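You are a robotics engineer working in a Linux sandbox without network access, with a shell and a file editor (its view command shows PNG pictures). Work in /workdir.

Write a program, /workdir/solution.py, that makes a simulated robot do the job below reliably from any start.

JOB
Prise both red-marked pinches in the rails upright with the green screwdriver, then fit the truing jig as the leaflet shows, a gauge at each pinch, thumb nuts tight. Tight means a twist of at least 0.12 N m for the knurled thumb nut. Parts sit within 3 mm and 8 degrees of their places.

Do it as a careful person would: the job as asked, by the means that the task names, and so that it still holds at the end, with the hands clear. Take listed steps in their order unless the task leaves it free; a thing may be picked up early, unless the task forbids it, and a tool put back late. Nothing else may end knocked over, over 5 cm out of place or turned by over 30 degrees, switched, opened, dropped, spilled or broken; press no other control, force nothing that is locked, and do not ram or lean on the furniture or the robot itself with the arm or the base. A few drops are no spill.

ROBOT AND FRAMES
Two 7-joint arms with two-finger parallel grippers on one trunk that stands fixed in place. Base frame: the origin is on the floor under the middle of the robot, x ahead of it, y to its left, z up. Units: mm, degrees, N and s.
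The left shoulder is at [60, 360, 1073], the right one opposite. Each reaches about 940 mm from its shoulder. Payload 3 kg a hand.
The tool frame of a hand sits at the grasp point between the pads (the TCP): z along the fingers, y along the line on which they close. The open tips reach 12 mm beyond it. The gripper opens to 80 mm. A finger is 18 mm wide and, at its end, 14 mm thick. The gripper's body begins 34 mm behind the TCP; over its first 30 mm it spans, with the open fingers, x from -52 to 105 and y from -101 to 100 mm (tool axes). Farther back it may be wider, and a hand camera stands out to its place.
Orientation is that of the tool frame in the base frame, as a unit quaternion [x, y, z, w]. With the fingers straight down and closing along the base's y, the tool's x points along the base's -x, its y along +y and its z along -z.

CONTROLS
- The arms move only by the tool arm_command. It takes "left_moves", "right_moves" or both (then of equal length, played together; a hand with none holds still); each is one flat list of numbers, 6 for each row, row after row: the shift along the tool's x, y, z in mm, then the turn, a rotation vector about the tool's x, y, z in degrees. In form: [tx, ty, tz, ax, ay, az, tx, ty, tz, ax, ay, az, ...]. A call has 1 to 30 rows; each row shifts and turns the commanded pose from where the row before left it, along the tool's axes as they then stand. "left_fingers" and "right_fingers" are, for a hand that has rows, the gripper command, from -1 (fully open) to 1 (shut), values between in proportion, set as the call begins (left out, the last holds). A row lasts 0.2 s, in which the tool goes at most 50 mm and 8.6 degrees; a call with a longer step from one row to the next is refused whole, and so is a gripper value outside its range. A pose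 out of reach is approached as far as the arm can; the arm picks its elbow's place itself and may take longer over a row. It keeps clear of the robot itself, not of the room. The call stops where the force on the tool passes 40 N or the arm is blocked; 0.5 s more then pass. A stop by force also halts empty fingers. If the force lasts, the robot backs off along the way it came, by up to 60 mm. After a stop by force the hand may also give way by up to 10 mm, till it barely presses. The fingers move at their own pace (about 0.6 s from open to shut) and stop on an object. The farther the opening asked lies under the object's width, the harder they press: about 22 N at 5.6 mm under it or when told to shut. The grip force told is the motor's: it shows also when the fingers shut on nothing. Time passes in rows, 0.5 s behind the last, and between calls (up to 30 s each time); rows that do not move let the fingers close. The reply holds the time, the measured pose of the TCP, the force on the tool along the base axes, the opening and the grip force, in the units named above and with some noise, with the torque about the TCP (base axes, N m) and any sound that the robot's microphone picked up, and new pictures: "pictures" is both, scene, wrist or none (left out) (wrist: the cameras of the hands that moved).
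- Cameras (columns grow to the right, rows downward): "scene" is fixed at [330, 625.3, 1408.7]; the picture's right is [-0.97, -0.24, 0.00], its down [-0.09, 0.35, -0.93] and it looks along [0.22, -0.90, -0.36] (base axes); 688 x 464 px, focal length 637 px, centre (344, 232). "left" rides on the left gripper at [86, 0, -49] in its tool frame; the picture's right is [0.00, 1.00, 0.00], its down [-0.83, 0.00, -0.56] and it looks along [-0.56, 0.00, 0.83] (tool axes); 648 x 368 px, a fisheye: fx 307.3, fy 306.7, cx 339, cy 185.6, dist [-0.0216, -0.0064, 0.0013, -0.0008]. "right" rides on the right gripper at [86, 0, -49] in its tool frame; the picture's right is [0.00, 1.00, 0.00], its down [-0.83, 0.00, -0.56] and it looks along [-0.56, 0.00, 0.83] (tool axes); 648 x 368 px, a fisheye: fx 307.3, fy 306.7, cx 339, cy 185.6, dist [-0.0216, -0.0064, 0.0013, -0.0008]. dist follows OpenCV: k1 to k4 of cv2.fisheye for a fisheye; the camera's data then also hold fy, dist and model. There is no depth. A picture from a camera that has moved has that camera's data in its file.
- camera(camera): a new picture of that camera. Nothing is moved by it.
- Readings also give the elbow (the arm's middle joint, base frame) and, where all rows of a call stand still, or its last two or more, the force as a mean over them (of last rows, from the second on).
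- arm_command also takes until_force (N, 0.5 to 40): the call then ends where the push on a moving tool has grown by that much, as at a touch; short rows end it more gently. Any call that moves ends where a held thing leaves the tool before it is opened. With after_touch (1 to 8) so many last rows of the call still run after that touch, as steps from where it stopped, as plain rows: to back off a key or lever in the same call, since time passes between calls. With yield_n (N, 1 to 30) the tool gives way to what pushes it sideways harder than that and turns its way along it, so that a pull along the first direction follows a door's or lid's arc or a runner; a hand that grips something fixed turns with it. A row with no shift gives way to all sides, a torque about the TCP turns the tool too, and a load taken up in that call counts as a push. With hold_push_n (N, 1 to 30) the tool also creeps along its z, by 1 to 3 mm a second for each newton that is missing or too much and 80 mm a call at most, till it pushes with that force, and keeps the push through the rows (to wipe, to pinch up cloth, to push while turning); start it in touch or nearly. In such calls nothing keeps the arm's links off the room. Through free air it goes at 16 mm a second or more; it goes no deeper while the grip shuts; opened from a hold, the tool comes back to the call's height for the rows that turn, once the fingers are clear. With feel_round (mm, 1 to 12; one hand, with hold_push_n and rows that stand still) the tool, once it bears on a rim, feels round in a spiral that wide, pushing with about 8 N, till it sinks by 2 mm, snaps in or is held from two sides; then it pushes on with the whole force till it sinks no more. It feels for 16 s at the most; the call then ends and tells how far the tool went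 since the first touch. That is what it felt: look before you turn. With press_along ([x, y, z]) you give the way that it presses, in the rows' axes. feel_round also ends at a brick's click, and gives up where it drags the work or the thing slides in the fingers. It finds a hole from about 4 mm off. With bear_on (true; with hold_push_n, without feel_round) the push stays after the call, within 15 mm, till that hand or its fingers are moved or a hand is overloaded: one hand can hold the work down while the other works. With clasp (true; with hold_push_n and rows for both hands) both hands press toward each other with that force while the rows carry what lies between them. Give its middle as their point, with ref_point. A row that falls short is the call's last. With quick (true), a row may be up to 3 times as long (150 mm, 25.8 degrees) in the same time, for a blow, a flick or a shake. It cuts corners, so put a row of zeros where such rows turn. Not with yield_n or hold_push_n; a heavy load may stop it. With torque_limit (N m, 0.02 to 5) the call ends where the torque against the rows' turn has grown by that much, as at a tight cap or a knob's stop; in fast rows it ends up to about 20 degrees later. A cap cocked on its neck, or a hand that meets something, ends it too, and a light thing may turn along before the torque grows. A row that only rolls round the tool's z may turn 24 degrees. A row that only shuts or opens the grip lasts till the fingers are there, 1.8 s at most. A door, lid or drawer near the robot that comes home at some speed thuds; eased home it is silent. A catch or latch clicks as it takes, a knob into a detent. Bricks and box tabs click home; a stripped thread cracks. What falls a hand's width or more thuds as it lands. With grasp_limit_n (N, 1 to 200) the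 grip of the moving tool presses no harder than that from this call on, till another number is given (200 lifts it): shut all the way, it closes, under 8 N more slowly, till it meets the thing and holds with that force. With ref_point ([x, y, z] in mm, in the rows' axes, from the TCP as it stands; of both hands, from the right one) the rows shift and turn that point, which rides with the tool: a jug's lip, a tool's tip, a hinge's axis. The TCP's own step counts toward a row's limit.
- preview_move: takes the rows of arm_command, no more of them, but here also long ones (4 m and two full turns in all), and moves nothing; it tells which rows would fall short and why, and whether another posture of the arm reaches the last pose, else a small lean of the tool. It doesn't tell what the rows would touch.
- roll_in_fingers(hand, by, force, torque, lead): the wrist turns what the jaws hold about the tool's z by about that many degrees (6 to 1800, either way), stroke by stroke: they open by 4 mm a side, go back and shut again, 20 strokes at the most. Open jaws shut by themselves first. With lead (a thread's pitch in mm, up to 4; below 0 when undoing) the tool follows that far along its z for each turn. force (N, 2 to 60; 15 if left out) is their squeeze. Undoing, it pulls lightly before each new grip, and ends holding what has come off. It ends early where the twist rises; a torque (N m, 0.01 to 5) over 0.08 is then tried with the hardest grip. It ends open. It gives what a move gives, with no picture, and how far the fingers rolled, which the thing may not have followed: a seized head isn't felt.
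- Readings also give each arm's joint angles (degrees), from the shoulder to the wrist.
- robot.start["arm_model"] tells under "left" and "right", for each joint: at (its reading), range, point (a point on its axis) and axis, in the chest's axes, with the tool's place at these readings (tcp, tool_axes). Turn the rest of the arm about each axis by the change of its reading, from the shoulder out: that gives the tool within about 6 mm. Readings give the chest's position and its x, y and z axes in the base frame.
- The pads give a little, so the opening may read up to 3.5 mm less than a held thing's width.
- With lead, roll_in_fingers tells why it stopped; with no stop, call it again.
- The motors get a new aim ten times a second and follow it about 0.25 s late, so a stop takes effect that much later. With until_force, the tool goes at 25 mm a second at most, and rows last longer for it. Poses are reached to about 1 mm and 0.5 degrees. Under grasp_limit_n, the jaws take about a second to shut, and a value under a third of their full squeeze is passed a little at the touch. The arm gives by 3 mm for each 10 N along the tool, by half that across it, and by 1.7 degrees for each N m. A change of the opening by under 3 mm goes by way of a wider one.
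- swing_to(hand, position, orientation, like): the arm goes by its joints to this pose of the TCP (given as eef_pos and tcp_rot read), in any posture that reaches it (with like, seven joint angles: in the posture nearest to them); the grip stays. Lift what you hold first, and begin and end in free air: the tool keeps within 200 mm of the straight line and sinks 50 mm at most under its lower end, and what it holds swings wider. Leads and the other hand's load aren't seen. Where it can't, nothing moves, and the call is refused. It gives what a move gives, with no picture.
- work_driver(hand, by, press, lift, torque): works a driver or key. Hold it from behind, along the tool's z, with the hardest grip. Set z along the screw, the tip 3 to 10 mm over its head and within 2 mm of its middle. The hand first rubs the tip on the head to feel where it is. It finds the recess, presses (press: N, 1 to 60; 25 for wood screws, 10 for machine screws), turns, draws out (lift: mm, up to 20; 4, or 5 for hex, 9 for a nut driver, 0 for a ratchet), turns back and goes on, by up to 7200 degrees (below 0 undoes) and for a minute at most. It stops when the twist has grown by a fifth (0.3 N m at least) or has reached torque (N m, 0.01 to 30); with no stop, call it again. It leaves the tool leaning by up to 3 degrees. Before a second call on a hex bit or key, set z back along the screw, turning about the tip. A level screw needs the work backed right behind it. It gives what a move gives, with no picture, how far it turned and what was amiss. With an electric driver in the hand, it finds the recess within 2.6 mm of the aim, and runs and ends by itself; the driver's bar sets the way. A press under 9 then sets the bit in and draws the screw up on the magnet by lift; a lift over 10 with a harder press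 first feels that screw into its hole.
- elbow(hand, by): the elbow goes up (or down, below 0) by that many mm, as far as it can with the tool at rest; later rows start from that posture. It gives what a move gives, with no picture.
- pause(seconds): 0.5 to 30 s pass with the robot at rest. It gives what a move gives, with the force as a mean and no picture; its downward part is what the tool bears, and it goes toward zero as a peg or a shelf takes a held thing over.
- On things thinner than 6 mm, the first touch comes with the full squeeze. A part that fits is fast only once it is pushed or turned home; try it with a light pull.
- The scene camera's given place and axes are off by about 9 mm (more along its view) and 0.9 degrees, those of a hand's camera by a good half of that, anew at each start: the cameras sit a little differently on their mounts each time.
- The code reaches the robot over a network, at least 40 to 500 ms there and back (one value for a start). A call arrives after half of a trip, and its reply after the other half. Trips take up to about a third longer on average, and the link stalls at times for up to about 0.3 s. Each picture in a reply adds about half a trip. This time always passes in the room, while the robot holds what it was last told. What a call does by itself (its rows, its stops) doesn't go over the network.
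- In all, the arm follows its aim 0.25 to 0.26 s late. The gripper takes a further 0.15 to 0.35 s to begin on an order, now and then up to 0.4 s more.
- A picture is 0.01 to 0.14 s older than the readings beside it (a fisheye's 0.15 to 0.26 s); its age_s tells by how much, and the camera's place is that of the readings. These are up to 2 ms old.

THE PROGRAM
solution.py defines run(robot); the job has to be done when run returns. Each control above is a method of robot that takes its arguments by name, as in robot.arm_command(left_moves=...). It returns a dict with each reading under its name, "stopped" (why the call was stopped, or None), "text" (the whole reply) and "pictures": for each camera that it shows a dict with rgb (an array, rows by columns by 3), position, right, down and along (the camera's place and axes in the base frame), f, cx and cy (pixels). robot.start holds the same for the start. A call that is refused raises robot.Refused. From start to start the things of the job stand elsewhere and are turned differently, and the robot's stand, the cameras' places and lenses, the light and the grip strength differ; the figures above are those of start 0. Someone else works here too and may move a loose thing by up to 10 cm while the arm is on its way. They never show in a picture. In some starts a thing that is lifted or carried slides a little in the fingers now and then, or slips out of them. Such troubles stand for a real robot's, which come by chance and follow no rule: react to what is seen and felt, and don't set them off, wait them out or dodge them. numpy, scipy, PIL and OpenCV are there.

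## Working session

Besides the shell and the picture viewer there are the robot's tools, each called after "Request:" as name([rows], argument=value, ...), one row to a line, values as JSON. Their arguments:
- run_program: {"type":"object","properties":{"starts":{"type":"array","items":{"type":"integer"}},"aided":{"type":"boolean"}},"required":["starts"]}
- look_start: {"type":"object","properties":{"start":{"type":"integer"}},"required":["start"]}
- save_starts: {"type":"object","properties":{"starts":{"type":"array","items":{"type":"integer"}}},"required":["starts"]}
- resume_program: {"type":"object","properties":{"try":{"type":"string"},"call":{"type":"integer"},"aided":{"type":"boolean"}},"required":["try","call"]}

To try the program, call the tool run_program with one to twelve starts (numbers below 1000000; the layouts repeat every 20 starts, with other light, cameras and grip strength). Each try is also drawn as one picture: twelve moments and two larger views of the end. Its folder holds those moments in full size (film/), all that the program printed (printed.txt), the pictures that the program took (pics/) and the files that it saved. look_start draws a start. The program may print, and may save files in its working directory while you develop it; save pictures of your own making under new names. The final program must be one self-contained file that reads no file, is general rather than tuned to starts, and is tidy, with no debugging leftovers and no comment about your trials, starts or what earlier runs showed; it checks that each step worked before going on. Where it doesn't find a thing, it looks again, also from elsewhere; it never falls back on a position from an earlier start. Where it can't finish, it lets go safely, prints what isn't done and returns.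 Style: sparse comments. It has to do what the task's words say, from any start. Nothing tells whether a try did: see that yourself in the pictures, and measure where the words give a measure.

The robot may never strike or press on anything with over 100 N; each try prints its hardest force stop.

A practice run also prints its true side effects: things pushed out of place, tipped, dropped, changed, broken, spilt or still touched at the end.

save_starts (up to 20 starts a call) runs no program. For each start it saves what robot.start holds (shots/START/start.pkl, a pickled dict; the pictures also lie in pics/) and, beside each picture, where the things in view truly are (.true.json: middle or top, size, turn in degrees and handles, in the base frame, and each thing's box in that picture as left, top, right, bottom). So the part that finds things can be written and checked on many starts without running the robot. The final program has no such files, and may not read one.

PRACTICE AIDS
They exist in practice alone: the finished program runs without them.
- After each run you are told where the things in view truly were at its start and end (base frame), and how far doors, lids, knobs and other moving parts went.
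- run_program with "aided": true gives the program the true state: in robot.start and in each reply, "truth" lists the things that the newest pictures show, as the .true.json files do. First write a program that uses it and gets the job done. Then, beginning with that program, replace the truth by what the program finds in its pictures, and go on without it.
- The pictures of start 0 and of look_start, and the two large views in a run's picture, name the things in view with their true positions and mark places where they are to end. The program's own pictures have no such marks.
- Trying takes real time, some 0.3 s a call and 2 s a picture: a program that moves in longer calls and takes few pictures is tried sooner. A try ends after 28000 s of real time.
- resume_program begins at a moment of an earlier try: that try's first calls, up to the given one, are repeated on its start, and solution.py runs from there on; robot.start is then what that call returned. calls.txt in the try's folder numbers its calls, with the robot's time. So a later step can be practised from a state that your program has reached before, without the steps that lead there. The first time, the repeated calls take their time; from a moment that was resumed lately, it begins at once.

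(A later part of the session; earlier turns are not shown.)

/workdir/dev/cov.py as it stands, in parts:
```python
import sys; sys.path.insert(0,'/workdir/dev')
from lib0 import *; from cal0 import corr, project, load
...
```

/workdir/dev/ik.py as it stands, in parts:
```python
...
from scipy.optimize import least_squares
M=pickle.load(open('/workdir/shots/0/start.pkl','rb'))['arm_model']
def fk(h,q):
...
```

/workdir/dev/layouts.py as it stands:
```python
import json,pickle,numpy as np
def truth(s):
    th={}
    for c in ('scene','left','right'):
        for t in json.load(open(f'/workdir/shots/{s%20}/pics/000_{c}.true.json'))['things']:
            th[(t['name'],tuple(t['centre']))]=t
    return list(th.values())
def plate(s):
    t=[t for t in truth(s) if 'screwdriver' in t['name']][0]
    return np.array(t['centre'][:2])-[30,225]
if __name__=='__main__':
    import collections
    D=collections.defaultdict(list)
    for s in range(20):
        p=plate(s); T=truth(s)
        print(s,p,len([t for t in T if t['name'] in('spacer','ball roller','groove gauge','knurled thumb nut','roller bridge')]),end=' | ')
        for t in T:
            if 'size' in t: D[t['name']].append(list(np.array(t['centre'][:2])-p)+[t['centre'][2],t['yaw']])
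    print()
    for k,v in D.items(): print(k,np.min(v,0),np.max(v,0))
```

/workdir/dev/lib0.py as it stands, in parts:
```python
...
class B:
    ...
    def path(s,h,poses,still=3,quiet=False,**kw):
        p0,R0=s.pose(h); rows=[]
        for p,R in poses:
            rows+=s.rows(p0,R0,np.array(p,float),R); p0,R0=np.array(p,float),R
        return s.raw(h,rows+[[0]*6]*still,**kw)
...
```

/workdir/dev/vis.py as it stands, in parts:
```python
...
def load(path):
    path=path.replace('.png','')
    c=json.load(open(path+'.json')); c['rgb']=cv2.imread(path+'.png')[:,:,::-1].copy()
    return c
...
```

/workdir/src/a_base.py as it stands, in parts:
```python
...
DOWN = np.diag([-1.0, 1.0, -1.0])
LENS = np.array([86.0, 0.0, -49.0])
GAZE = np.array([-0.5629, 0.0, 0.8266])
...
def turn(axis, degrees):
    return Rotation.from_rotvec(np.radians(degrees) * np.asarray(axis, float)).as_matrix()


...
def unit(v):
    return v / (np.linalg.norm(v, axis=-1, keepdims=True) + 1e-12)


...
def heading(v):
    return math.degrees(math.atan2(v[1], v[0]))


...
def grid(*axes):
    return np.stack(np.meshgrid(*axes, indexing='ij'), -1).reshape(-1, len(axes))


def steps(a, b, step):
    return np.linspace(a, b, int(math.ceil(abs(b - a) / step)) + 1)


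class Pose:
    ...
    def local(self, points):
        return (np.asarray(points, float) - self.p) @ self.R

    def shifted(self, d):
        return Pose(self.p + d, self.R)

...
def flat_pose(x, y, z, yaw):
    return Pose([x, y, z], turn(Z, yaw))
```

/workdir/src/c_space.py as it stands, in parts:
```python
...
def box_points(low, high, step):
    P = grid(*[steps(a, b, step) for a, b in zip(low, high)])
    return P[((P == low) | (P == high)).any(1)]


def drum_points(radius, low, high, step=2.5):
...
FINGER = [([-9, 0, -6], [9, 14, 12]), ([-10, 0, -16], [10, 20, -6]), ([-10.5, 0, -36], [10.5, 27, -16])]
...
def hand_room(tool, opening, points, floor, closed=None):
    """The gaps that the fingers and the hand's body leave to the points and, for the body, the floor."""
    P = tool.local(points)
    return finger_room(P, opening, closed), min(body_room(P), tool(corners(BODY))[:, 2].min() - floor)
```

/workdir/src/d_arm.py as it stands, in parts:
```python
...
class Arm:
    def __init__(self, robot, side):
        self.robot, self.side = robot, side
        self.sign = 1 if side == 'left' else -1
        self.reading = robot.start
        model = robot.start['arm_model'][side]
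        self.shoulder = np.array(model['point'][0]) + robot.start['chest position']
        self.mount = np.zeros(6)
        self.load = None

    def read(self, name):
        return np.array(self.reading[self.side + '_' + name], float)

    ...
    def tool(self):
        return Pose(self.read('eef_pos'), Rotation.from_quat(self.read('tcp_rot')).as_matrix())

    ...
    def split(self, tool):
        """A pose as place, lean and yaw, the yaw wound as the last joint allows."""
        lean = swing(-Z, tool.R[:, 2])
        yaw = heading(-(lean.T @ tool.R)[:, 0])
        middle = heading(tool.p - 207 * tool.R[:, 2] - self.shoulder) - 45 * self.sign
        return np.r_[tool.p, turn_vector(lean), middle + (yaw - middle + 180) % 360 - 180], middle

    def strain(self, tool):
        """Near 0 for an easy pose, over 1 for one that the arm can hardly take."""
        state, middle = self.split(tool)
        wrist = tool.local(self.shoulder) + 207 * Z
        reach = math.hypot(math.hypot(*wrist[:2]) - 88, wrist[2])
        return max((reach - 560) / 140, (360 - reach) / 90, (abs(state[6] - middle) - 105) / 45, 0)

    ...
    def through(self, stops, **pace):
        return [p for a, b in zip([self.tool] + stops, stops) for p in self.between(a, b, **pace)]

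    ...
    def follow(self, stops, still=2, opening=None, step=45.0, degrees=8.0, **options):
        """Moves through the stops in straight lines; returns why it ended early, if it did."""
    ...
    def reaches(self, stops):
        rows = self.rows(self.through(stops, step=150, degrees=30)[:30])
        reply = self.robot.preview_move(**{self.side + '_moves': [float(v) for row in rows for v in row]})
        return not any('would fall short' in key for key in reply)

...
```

View /workdir/v/b.png

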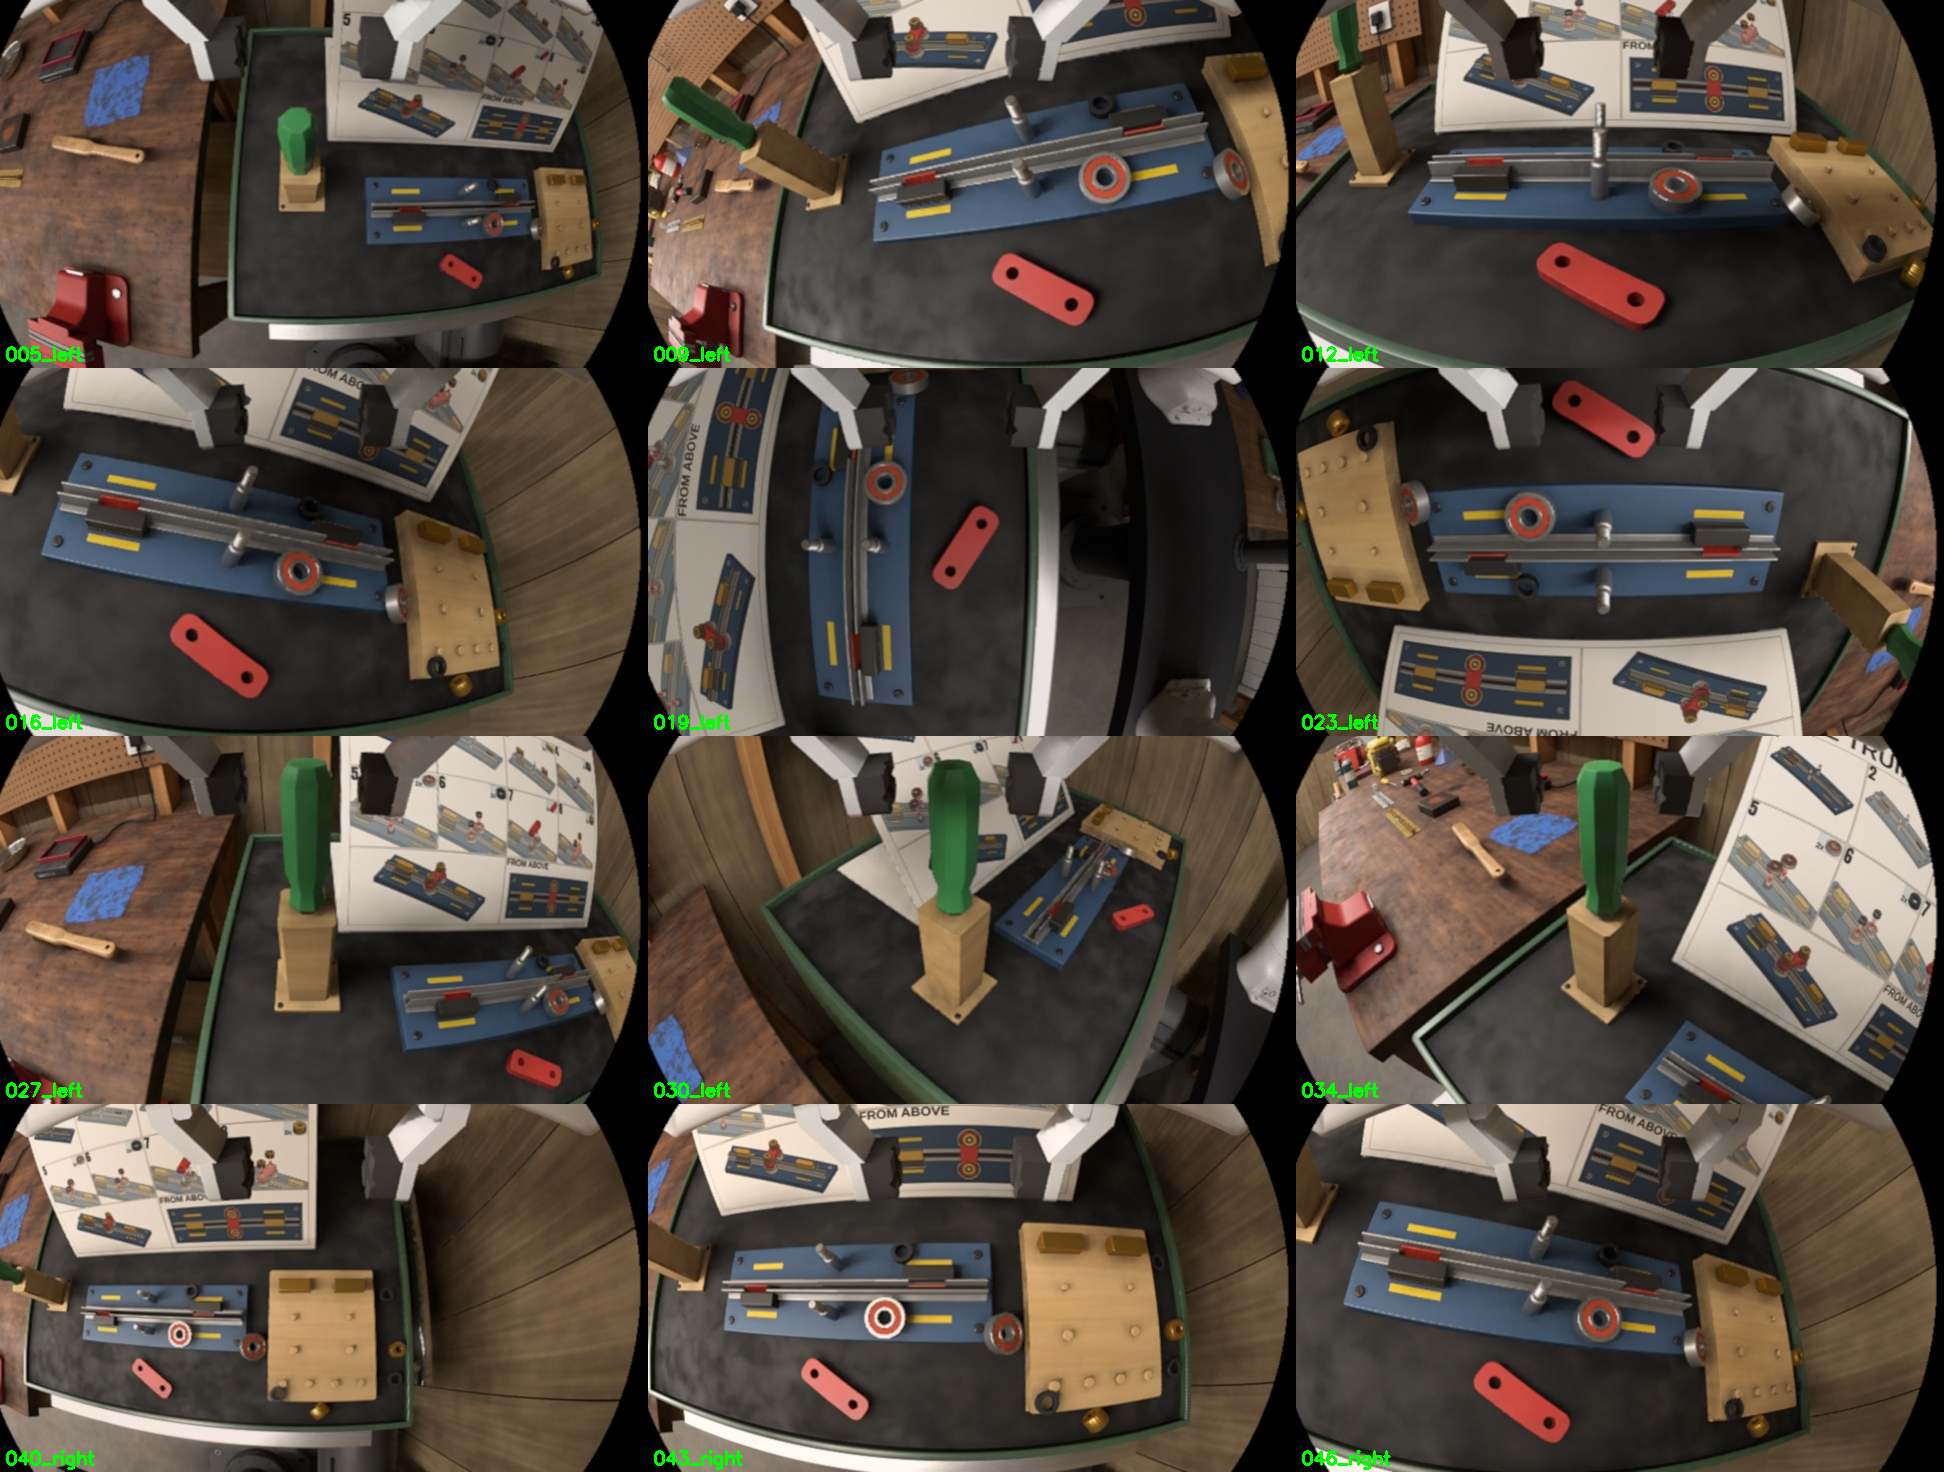

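View /workdir/v/a.png

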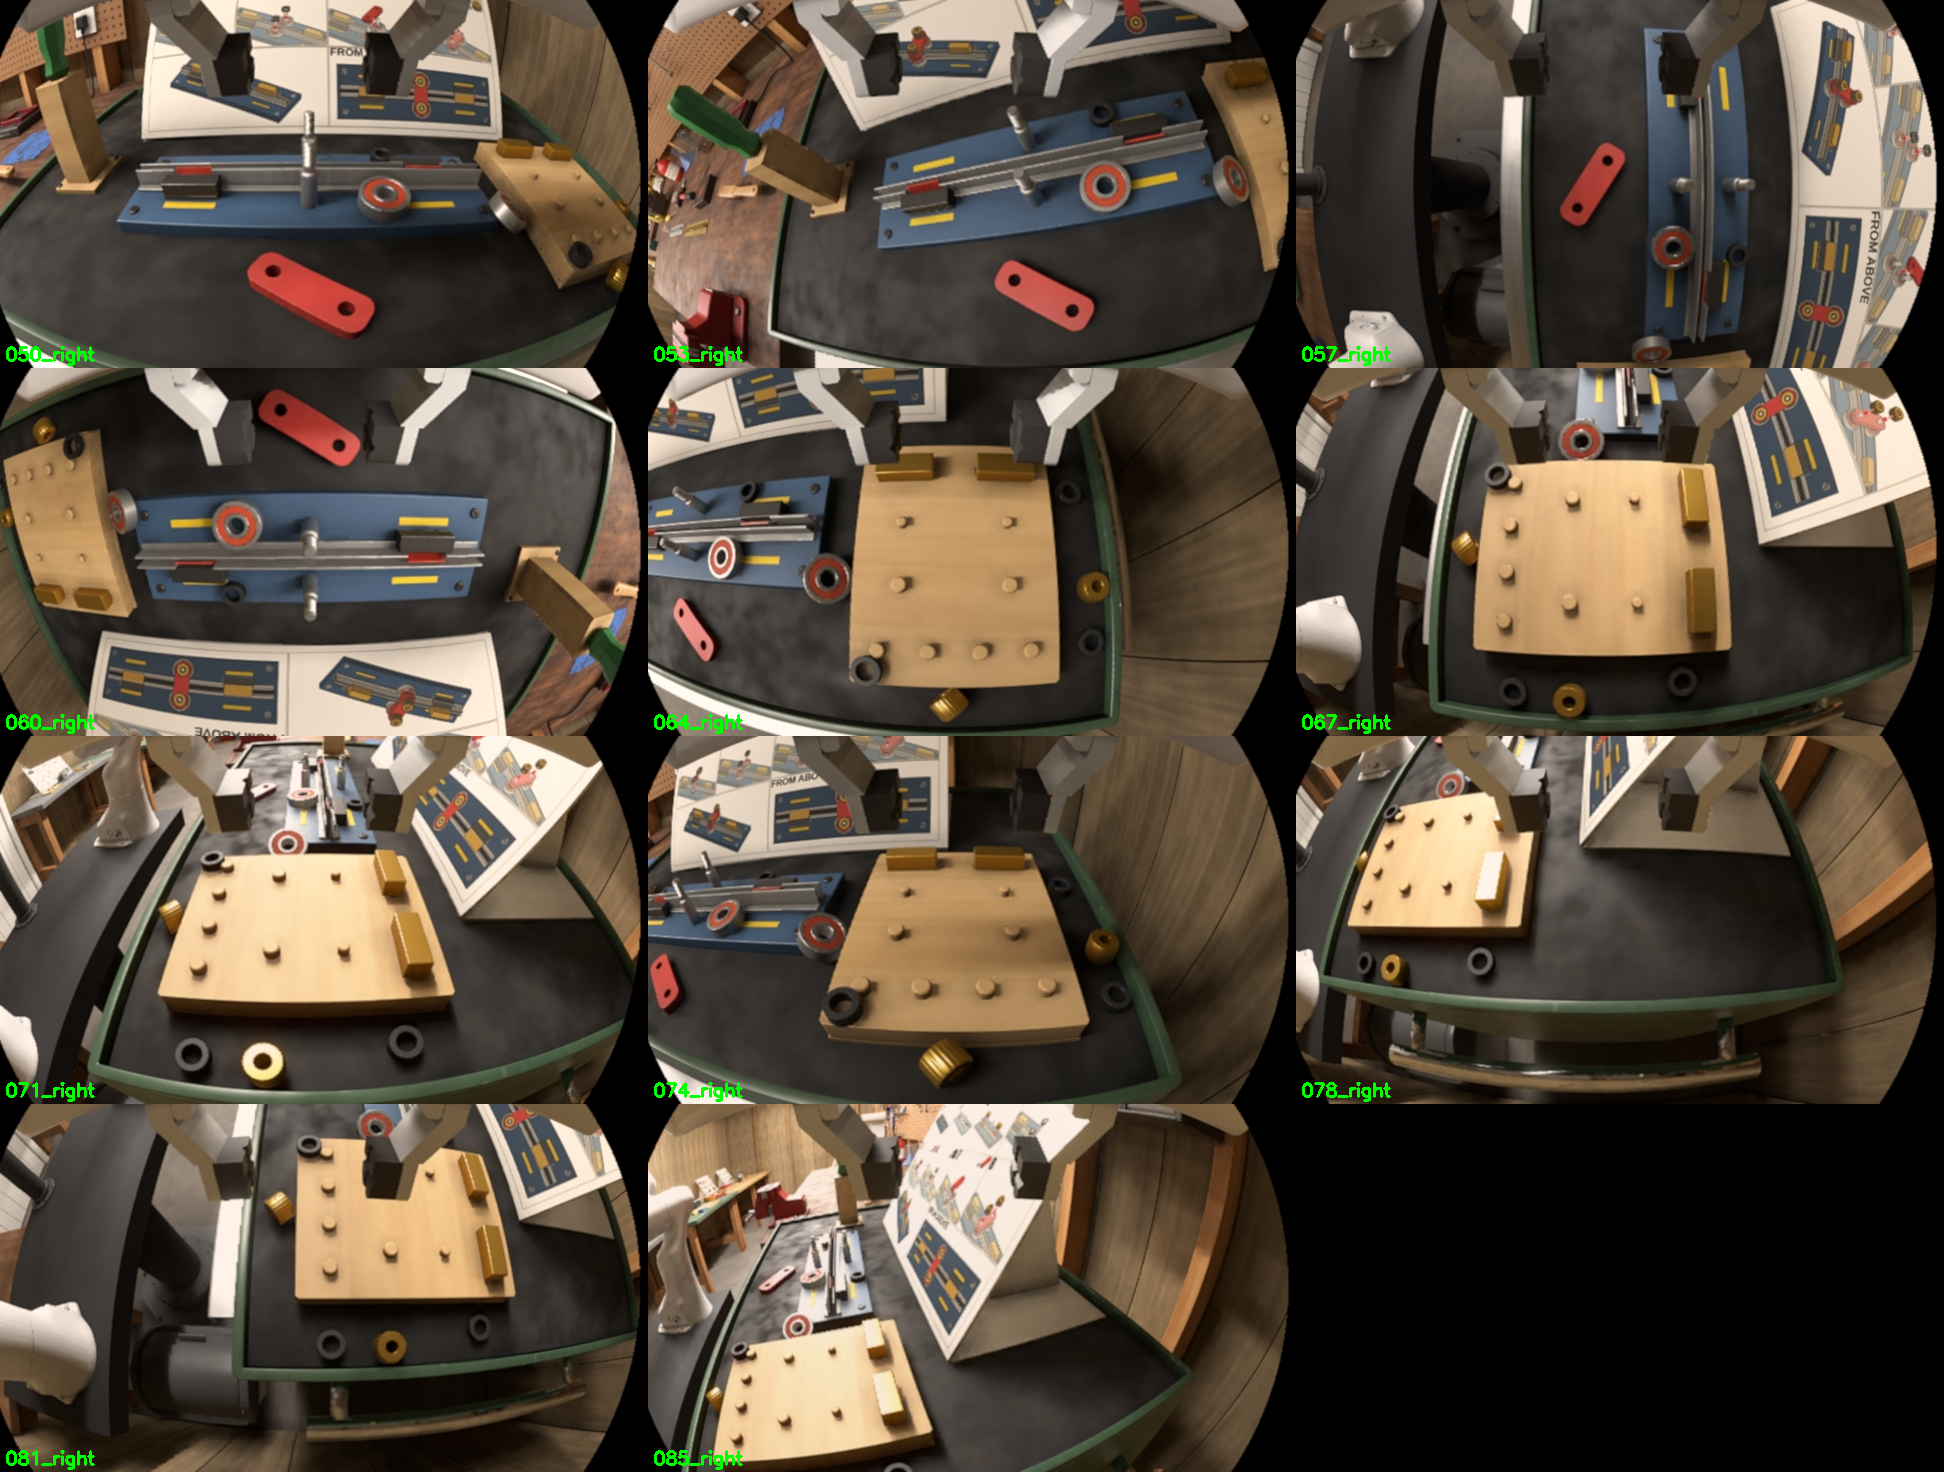

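```bash
cd /workdir; cat > src/b_shot.py <<'E'


# ---------------------------------------------------------------- pictures

class Shot:
    """A picture of a hand's camera."""

    def __init__(self, data, arm):
        self.arm, self.lens = arm, data
        axes = Rotation.from_matrix(np.array([data['right'], data['down'], data['along']]).T)
        self.given = Pose(data['position'], axes.as_matrix())
        self.rgb = np.asarray(data['rgb'], np.float32)
        self.maps = {}
        self.open = np.zeros(self.rgb.shape[:2], np.uint8)
        cv2.circle(self.open, (round(data['cx']), round(data['cy'])), round(1.03 * data['f']), 1, -1)
        self.open[[0, -1]] = self.open[:, [0, -1]] = 0
        for (low, high), side in itertools.product(FINGER, (-1, 1)):
            P = box_points(np.array(low) - 2.0, np.array(high) + 2.0, 9) + Y * arm.opening / 2
            outline = self.project(arm.tool(P * [1, side, 1]), self.eye())
            cv2.fillConvexPoly(self.open, cv2.convexHull(outline.astype(np.int32)), 0)

    def eye(self, mount=None):
        mount = self.arm.mount if mount is None else mount
        return self.given @ Pose(mount[:3], turn(mount[3:], 1))

    def project(self, points, eye=None):
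        return self.pixels((eye or self.eye()).local(points))

    def pixels(self, Q):
        c, k = self.lens, self.lens['dist']
        r = np.hypot(Q[..., 0], Q[..., 1]) + 1e-9
        t = np.arctan2(r, Q[..., 2])
        t2 = np.minimum(t * t, 2.0)
        s = t * (1 + t2 * (k[0] + t2 * (k[1] + t2 * (k[2] + t2 * k[3])))) / r
        return np.stack([c['cx'] + c['f'] * s * Q[..., 0], c['cy'] + c['fy'] * s * Q[..., 1]], -1)

    def shows(self, points):
        uv = self.project(np.reshape(points, (1, -1, 3)))
        return sample(self.open, uv, cv2.INTER_NEAREST).reshape(np.shape(points)[:-1]) > 0

    def plan(self, image, frame, xs, ys, z=0.0):
        """The image as seen square on to a plane of the frame; rows follow x."""
        P = frame(grid(xs, ys, [z])).reshape(len(xs), len(ys), 3)
        return sample(image, self.project(P))


def sample(image, uv, how=cv2.INTER_LINEAR):
    return cv2.remap(image, uv.astype(np.float32), None, how)
E
cat > src/e_cal.py <<'E'


# ---------------------------------------------------------------- calibration

STRIPES = grid([-25, 25], [-85, 85], [0])


def yellowness(shot):
    return shot.rgb @ np.float32([0.5, 0.5, -1])


def stripe_spots(shot, plate):
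    """Pairs of a stripe's middle on the plate and its pixel, for the stripes in plain view."""
    xs, ys = steps(-55, 55, 0.5), steps(-135, 135, 0.5)
    r, g, b = np.moveaxis(shot.plan(shot.rgb, plate, xs, ys), -1, 0)
    mask = ((r + g) / 2 - b > 0.13 * (r + g + b) + 8) & (g > 0.68 * r)
    _, _, stats, middles = cv2.connectedComponentsWithStats(mask.astype(np.uint8))
    for (_, _, length, width, area), (column, row) in zip(stats[1:], middles[1:]):
        spot = np.array([xs[0] + row / 2, ys[0] + column / 2, 0])
        stripe = STRIPES[np.argmin(np.linalg.norm(STRIPES - spot, axis=1))]
        if 68 < length < 96 and width < 24 and 600 < area < 1400:
            yield stripe, shot.project(plate(spot))


def stripe_edges(spread):
    along = [[s * (3 + spread), t, 0, s, 0, 0] for s in (-1, 1) for t in np.linspace(-17, 17, 7)]
    ends = [[t, s * (20 + spread), 0, 0, s, 0] for s in (-1, 1) for t in (-1.5, 0, 1.5)]
    edges = np.array(along + ends)
    return (STRIPES[:, None] + edges[:, :3]).reshape(-1, 3), np.tile(edges[:, 3:], (4, 1))


def measure_stripes(shot, plate):
    """Where the stripes' edges truly lie in the picture: which were seen, pixels and normals."""
    P, N = stripe_edges(0)
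    uv = shot.project(plate(P))
    t = unit(shot.project(plate(P + 0.1 * np.cross(N, Z))) - uv)
    n = np.c_[t[:, 1], -t[:, 0]]
    n *= np.sign(((shot.project(plate(P + 0.1 * N)) - uv) * n).sum(1))[:, None]
    across = uv[:, None] + np.linspace(-3.5, 3.5, 29)[:, None] * n[:, None]
    v = sample(yellowness(shot), across)
    inner, outer = v[:, :3].mean(1), v[:, -3:].mean(1)
    shift = ((v.mean(1) - outer) / np.maximum(inner - outer, 1) - 0.5) * 7.25
    seen = (inner > 35) & (outer < -0.06 * inner) & (np.abs(shift) < 2) & shot.shows(plate(P))
    return seen, uv + n * shift[:, None], n


def calibrate(shots, plate):
    """Fits the cameras' mounts and the plate's pose to the plate's yellow stripes."""
    arms = list(dict.fromkeys(s.arm for s in shots))
    x = np.r_[plate.p, heading(plate.R[:, 0]), 0, np.concatenate([a.mount for a in arms])]

    def seen_at(x, shot, points):
        mount = x[5:].reshape(-1, 6)[arms.index(shot.arm)]
        return shot.project(flat_pose(*x[:4])(points), shot.eye(mount))

    def spot_errors(x):
        return [seen_at(x, s, stripe) - uv for s, stripe, uv in found]

    def edge_errors(x):
        P = stripe_edges(x[4])[0]
        return [((seen_at(x, s, P) - uv) * n).sum(1)[seen] for s, seen, uv, n in found]

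    for errors in (spot_errors, spot_errors, edge_errors, edge_errors):
        if errors is spot_errors:
            found = [(s, *pair) for s in shots for pair in stripe_spots(s, plate)]
        else:
            found = [(s, *measure_stripes(s, plate)) for s in shots]
        prior = np.r_[0, 0, 0, 0, 1, np.tile([0.05] * 3 + [0.5] * 3, len(arms))]
        fit = least_squares(lambda x: np.concatenate(errors(x) + [x * prior]), x, loss='soft_l1', f_scale=0.3)
        x, plate = fit.x, flat_pose(*fit.x[:4])
        for arm, mount in zip(arms, x[5:].reshape(-1, 6)):
            arm.mount = mount
    views = [sum(s.arm is arm and seen.sum() > 15 for s, seen, _, _ in found) for arm in arms]
    return plate, min(views) >= 4 and np.median(np.abs(fit.fun)) < 0.3
E
cat > dev/dv.py <<'E'
import sys,pickle,glob,time; sys.path.insert(0,'/workdir/dev')
import numpy as np
np.set_printoptions(suppress=True,linewidth=200,precision=2)
for f in sorted(glob.glob('/workdir/src/[a-y]_*.py')): exec(compile(open(f).read(),f,'exec'),globals())
MOUNT=np.array([[0,1,0],[-.8266,0,-.5629],[-.5629,0,.8266]]).T
class FakeArm:
    def __init__(s,side): s.side=side; s.mount=np.zeros(6); s.opening=40
def mkshot(d,arm,opening=40):
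    R=np.array([d['right'],d['down'],d['along']]).T@MOUNT.T
    arm.tool=Pose(np.array(d['position'])-R@LENS,R); arm.opening=opening
    return Shot(d,arm)
def save(n,im): cv2.imwrite('/workdir/v/'+n+'.png',np.ascontiguousarray(np.clip(im,0,255).astype(np.uint8)[:,:,::-1]))
def tile(ims,cols):
    ims=list(ims)
    while len(ims)%cols: ims.append(ims[0]*0)
    return np.vstack([np.hstack(ims[i:i+cols]) for i in range(0,len(ims),cols)])
def top(shot,frame,x0,x1,y0,y1,z,s,g=0):
    xs=np.arange(x1,x0,-1/s); ys=np.arange(y1,y0,-1/s)
    im=np.clip(shot.plan(shot.rgb,frame,xs,ys,z),0,255).astype(np.uint8)
    if g:
        for x in range(int(np.ceil(x0/g))*g,int(x1)+1,g):
            r=int(round((x1-x)*s)); cv2.line(im,(0,r),(8,r),(0,255,255)); cv2.putText(im,str(x),(9,r+4),0,.35,(0,255,255))
            for y in range(int(np.ceil(y0/g))*g,int(y1)+1,g):
                c=int(round((y1-y)*s)); im[max(r-1,0):r+1,max(c-1,0):c+1]=(0,255,255)
        for y in range(int(np.ceil(y0/g))*g,int(y1)+1,g):
            c=int(round((y1-y)*s)); cv2.putText(im,str(y),(c-12,12),0,.35,(0,255,255))
    return im
E
cat > dev/t1.py <<'E'
from dv import *
for s,o in((0,(590,0)),(2,(590,-100)),(4,(540,0))):
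    D,T=pickle.load(open(f'/workdir/data/pre{s}.pkl','rb'))
    A={h:FakeArm(h) for h in('left','right')}
    S=[mkshot(d,A[h]) for t,h,d in D]
    t=time.time(); plate,ok=calibrate(S,flat_pose(o[0]+3,o[1]-3,965,2))
    print(s,ok,plate.p,heading(plate.R[:,0]),A['left'].mount,A['right'].mount,time.time()-t)
    pickle.dump((plate.p,plate.R,A['left'].mount,A['right'].mount),open(f'/workdir/data/pre{s}cal.pkl','wb'))
    if s==0:
        save('a',tile([np.rot90(x.rgb*(.5+.5*x.open[...,None]),2) for x in S[:4]],2))
        save('b',np.vstack([top(S[9],plate,-190,330,-400,380,5,1.6,50)]))
E
cd dev; python t1.py
```

```text
0 True [590.27   0.25 972.95] -0.02402836499737453 [-2.03 -3.39 -3.3  -0.11 -0.01 -0.14] [ 0.09  1.39 -6.05 -0.54  0.1   0.24] 3.4105193614959717
2 True [ 590.09 -100.02  972.49] 0.040985471047771296 [ 4.28 -4.84 -0.81  0.1   0.37  0.14] [ 3.02  0.49 -6.51 -0.99  0.15 -0.52] 3.0739104747772217
4 True [540.06   0.09 972.8 ] 0.0148552569781692 [-1.37  3.67 -1.79  0.08 -0.25  0.02] [-0.71 -2.59 -4.07  0.15  0.38 -0.12] 4.168917655944824
```

```bash
cd /workdir/dev; cat > t2.py <<'E'
from dv import *
def pre(s):
    D,T=pickle.load(open(f'/workdir/data/pre{s}.pkl','rb')); p,R,ml,mr=pickle.load(open(f'/workdir/data/pre{s}cal.pkl','rb'))
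    A={h:FakeArm(h) for h in('left','right')}; A['left'].mount=ml; A['right'].mount=mr
    return [mkshot(d,A[h]) for t,h,d in D],Pose(p-[0,0,.7],R),T
if __name__=='__main__':
    S,plate,T=pre(0)
    a=tile([np.rot90(x.rgb*(.5+.5*x.open[...,None]),2) for x in S[:2]],2)
    b=np.hstack([top(S[0],plate,-190,330,-20,380,0,1.6,50),top(S[9],plate,-190,330,-390,20,0,1.6,50)])
    save('a',np.vstack([a,b[:,:1296]]))
    save('b',tile([top(S[i],plate,-130,90,-365,-150,7,3.5,10) for i in (16,17,18,21)],2))
E
python t2.py
```

```text
(no output)
```

View /workdir/v/a.png

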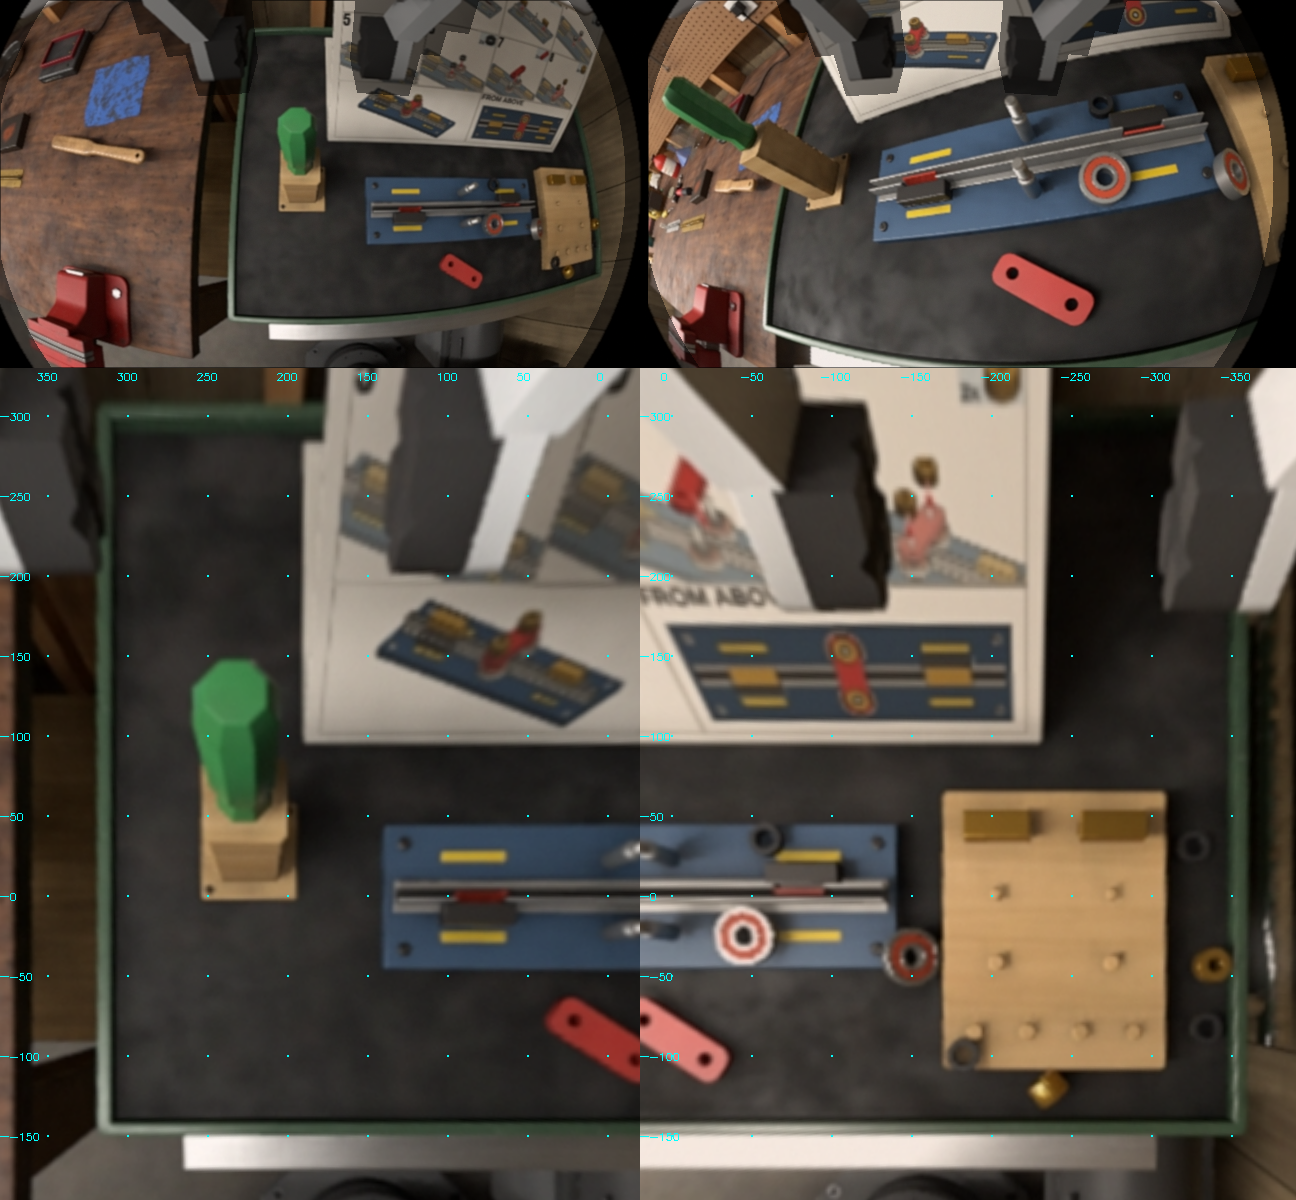

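View /workdir/v/b.png

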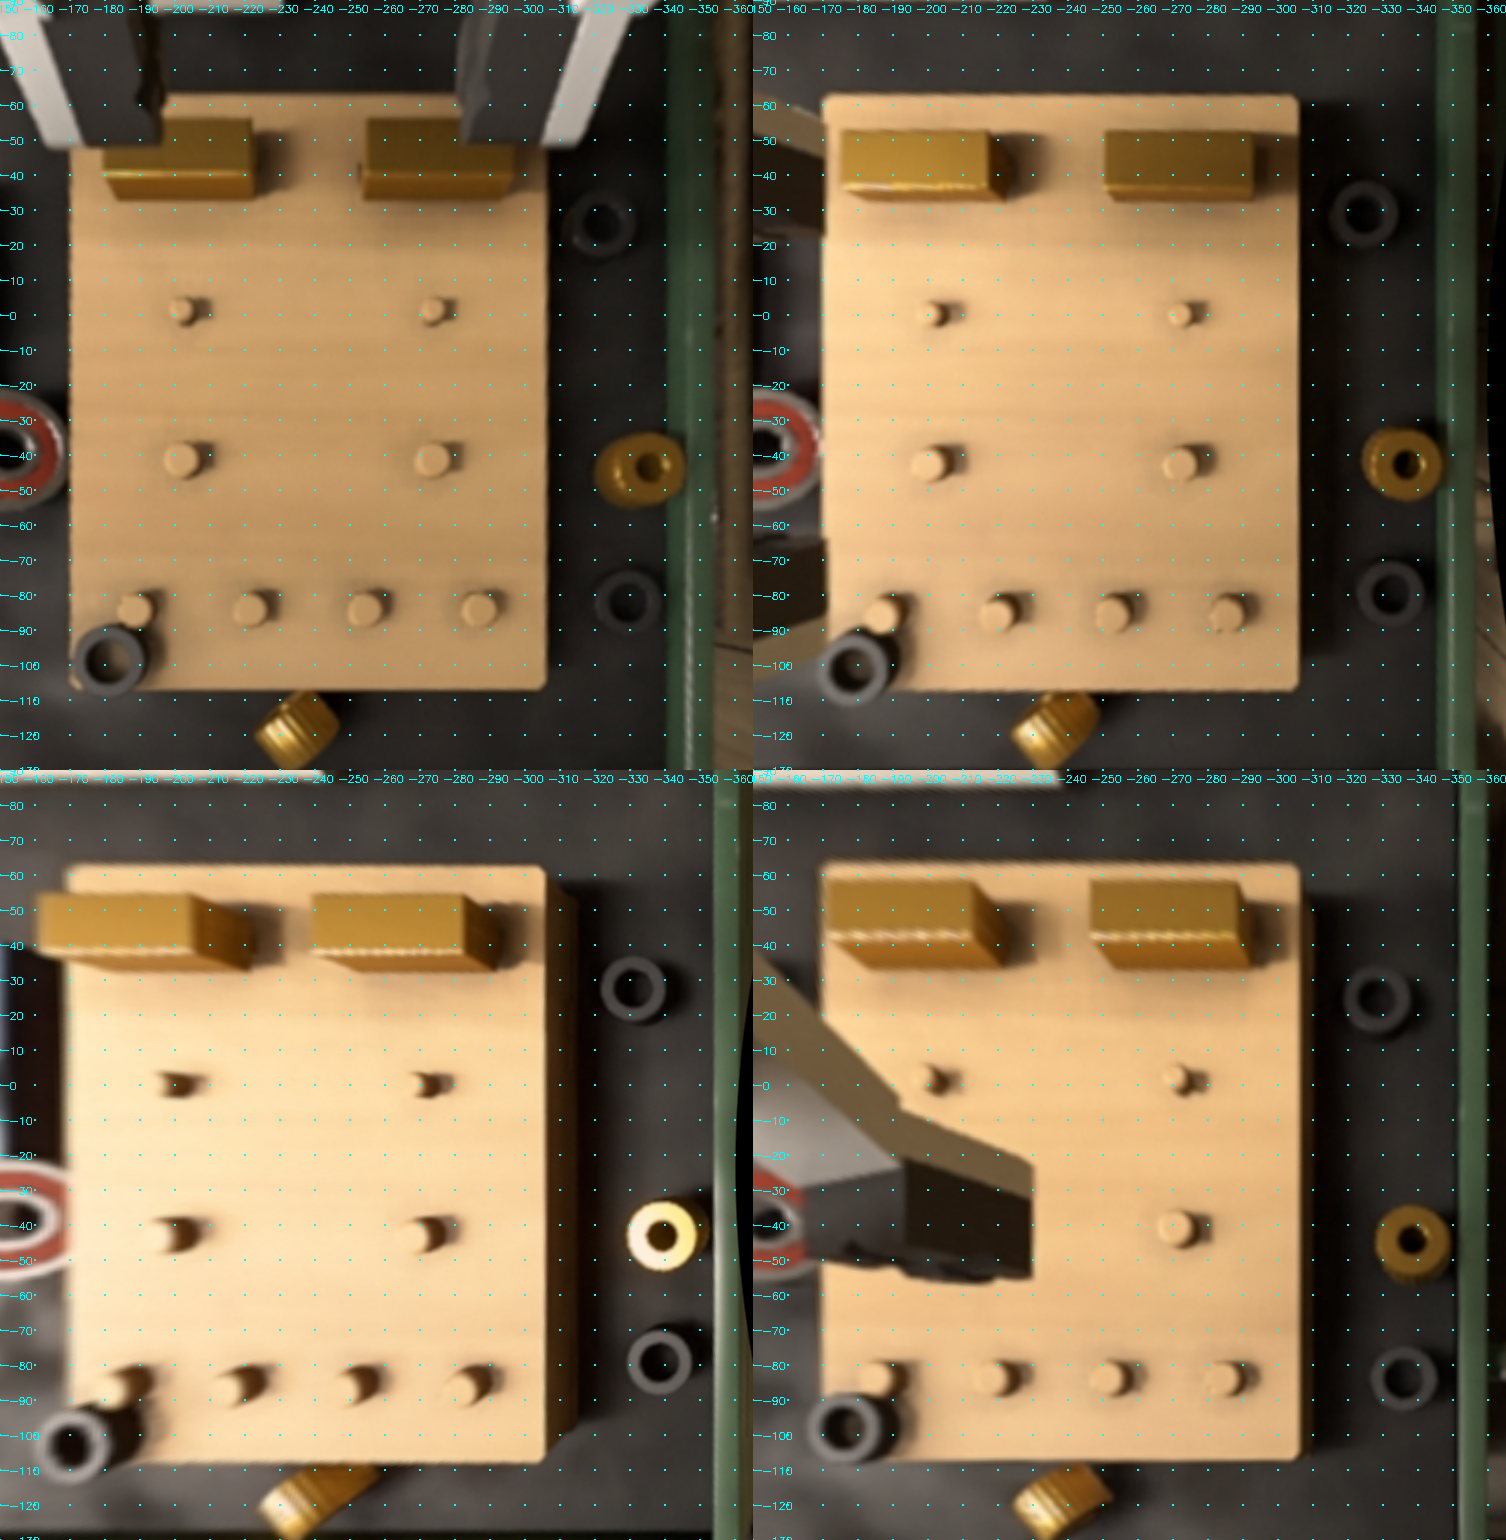

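```bash
cd /workdir/dev; cat > pool.py <<'E'
from dv import *
import layouts
st=pickle.load(open('/workdir/shots/0/start.pkl','rb'))
class R0: start=st
A={h:Arm(R0,h) for h in('left','right')}
lens=st['pictures']['left']
def leaflet_points():
    g=grid(steps(0,1,.05),steps(-230,230,15)); return np.c_[g[:,0]*193-96.5,g[:,1],g[:,0]*265]
def view_pose(aim,yaw,pitch,roll,dist):
    R=turn(Z,yaw)@turn(X,roll)@turn(Y,pitch)@DOWN
    return Pose(aim-R@(GAZE*dist+LENS),R)
pts=np.vstack([leaflet_points()+[190,-20,-12],drum_points(20,0,203,10)+[30,225,0],box_points([-45,-140,0],[45,140,50],20)])
O=[np.array([x,y,972.]) for x,y in((590,0),(590,-100),(440,0),(440,-50))]
P=np.array([[sx*25,sy*85+d,0] for sx in(-1,1) for sy in (-1,1) for d in(-15,15)],float)
def jac(g):
    a=FakeArm('left'); d=dict(lens); M=g.R@MOUNT; d['position']=g(LENS); d['right'],d['down'],d['along']=M.T
    s=mkshot(d,a,80)
    r=lambda x:s.project(flat_pose(*x[6:])(P),s.eye(x[:6])).ravel()
    r0=r(np.zeros(10)); J=np.array([(r(np.eye(10)[i]*1e-3)-r0)/1e-3 for i in range(10)]).T
    ok=np.repeat(s.shows(P),2); return J[ok].T@J[ok]/.25**2,ok.sum()//2
rng=np.random.default_rng(0); C=[]
while len(C)<500:
    v=(rng.choice([-60,-30,0,30]),rng.choice([-120,-80,-40,0,40,80,120]),rng.choice([30,0,-30,-60,-90,-120,-150,-180,-200]),rng.choice([-20,-10,0,10,20,34,45,60]),rng.choice([-25,0,25]),rng.choice([200,230,260]))
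    ok=True
    for h,a in A.items():
        s=a.sign; g=view_pose(np.array([v[0],v[1]*s,0]),v[2]*s,v[3],v[4]*s,v[5])
        if max(a.strain(g.shifted(o)) for o in O)>.75 or min(hand_room(g,80,pts,20))<25 or g.R[2,2]>-.5: ok=False;break
        if h=='left': gl=g
    if ok:
        e=gl(LENS)
        if np.hypot(e[0],0)/e[2]>1.0: continue
        H,n=jac(gl)
        if n>=6: C.append((v,H))
W=np.array([1,1,1,3,3,2,1,1,1,2.])
def cost(ix): return np.sqrt(np.diag(np.linalg.inv(sum(C[i][1] for i in ix)+np.diag([1/25]*3+[4]*3+[1e-4]*4))))
for n in (6,7):
    ix=list(rng.choice(len(C),n))
    for it in range(4):
        for k in range(n):
            ix[k]=min((i for i in range(len(C)) if i not in ix[:k]+ix[k+1:]),key=lambda i:((cost(ix[:k]+[i]+ix[k+1:])*W)**2).sum())
    print(cost(ix),sorted([tuple(int(x) for x in C[i][0]) for i in ix],key=lambda v:-v[2]))
E
python pool.py
```

```text
[0.09 0.09 0.06 0.02 0.02 0.02 0.03 0.03 0.07 0.02] [(30, 80, 30, -10, 0, 200), (-60, 120, 0, 10, -25, 260), (-60, -80, -60, -10, -25, 230), (-60, 0, -150, -20, 0, 200), (-30, 120, -150, 45, 0, 230), (-60, -120, -200, 34, 25, 230)]
[0.09 0.08 0.05 0.02 0.02 0.02 0.03 0.03 0.06 0.02] [(0, 120, 30, 0, 0, 200), (-60, -80, -60, -10, -25, 230), (0, 0, -90, -10, 25, 200), (30, -120, -120, -20, 25, 260), (-60, 120, -150, 45, 0, 260), (0, -120, -180, 60, 0, 200), (-60, 40, -200, 0, -25, 200)]
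```

```bash
cd /workdir; cat > dev/collect.py <<'E'


def leaflet_points():
    g=grid(steps(0,1,.025),steps(-210,210,8)); return np.c_[g[:,0]*193-96.5,g[:,1],g[:,0]*265]
def view_pose(aim,yaw,pitch,roll,dist):
    R=turn(Z,yaw)@turn(X,roll)@turn(Y,pitch)@DOWN
    return Pose(aim-R@(GAZE*dist+LENS),R)
def eye_pose(eye,yaw,pitch):
    R=turn(Z,yaw)@turn(Y,pitch)@DOWN
    return Pose(eye-R@LENS,R)
def run(robot):
    import pickle
    A={h:Arm(robot,h) for h in('left','right')}
    T=robot.start['truth']
    get=lambda n:[t for t in T if n in t['name']]
    sd=np.array(get('screwdriver')[0]['centre']); o=np.r_[sd[:2]-[30,225],972]
    lf=get('leaflet')[0]
    pts=np.vstack([flat_pose(*lf['centre'][:2],960,lf['yaw']+90)(leaflet_points()),drum_points(17,1058,1175,6)+[sd[0],sd[1],0],box_points([-20,-20,960],[20,20,1058],8)+[sd[0],sd[1],0],box_points([-30,-8,0],[30,8,48],8)+o])
    def clear(poses,m=15): return all(min(hand_room(p,80,pts,1000))>m and p.p[2]>1012 for p in poses)
    def travel(a,goal):
        s=a.tool
        for z in (None,1100,1150,1200,1270):
            st=[goal] if z is None else [s.shifted(Z*max(0,z-s.p[2])),goal.shifted(Z*max(0,z-goal.p[2])),goal]
            if clear(a.through(st,step=20,degrees=6),10) and a.reaches(st):
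                r=a.follow(st,still=3,opening=80)
                if r: print('STOP',r)
                return True
        print('no way',a.side,goal.p.round()); return False
    data=[]
    def snap(a,tag):
        r=robot.camera(camera=a.side); d=dict(r['pictures'][a.side]); d['rgb']=cv2.imencode('.png',d['rgb'])[1]
        data.append((tag,a.side,d,r.get('truth')))
    def look(a,tag,g):
        ok=a.strain(g)<1 and clear([g]) and travel(a,g)
        if ok: snap(a,tag)
        else: print('skip',a.side,tag,(g.p-o).round(),round(a.strain(g),2),np.round(hand_room(g,80,pts,1000)))
    park=lambda a:travel(a,Pose([330,430*a.sign,1300],DOWN))
    for h,y in(('right',-260),('left',130)):
        look(A[h],'over',Pose([430,y,1300],turn(Y,15)@DOWN))
        if h=='right': park(A[h])
    parts=[t for t in T if t['name'] in('spacer','ball roller','groove gauge','knurled thumb nut','roller bridge')]
    for h in A:
        a=A[h]; s=a.sign
        for x,y,yaw,pitch,roll,dist in [(30, 80, 30, -10, 0, 200), (-60, 120, 0, 10, -25, 260), (-60, -80, -60, -10, -25, 230), (-60, 0, -150, -20, 0, 200), (-30, 120, -150, 45, 0, 230), (-60, -120, -200, 34, 25, 230)]:
            look(a,'cal',view_pose(o+[x,y*s,0],yaw*s,pitch,roll*s,dist))
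        for x,y in ([(60,50),(-70,10),(-90,130),(-70,250)] if s>0 else [(-80,-90),(60,-70),(50,-200),(-90,-230),(-60,-340),(60,-330),(170,-310)]):
            look(a,'sur',eye_pose(o+[x,y,210],-180*s,34))
        if s>0:
            for x,y in((-120,225),(-60,110),(-60,340)): look(a,'sd',eye_pose(o+[x,y,300],math.degrees(math.atan2(225-y,30-x)),-10))
        for t in sorted(parts,key=lambda t:-t['centre'][1]):
            c=np.array(t['centre'])
            if (c[1]-o[1]>30)!=(s>0): continue
            now=a.split(a.tool)[0][6]; opts=[]
            for yaw in range(-240,241,30):
                for d in(150,175,200,240):
                    V=[eye_pose(c+turn(Z,yaw)@np.array(v)*d,yaw,20) for v in([.05,.5,.87],[.05,-.5,.87],[-.5,0,.87])]
                    if abs(a.split(V[0])[0][6]-yaw)<20 and max(a.strain(v) for v in V)<.8 and clear(V): opts.append((abs(yaw-now)/4+d,V)); break
            if not opts: print('no views',t); continue
            for v in min(opts,key=lambda x:x[0])[1]: look(a,('close',t['name'],t['centre']),v)
        park(a)
    pickle.dump((data,T),open('data.pkl','wb'))
E
cat src/a_base.py src/b_shot.py src/c_space.py src/d_arm.py dev/collect.py > solution.py
```

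```text
(no output)
```

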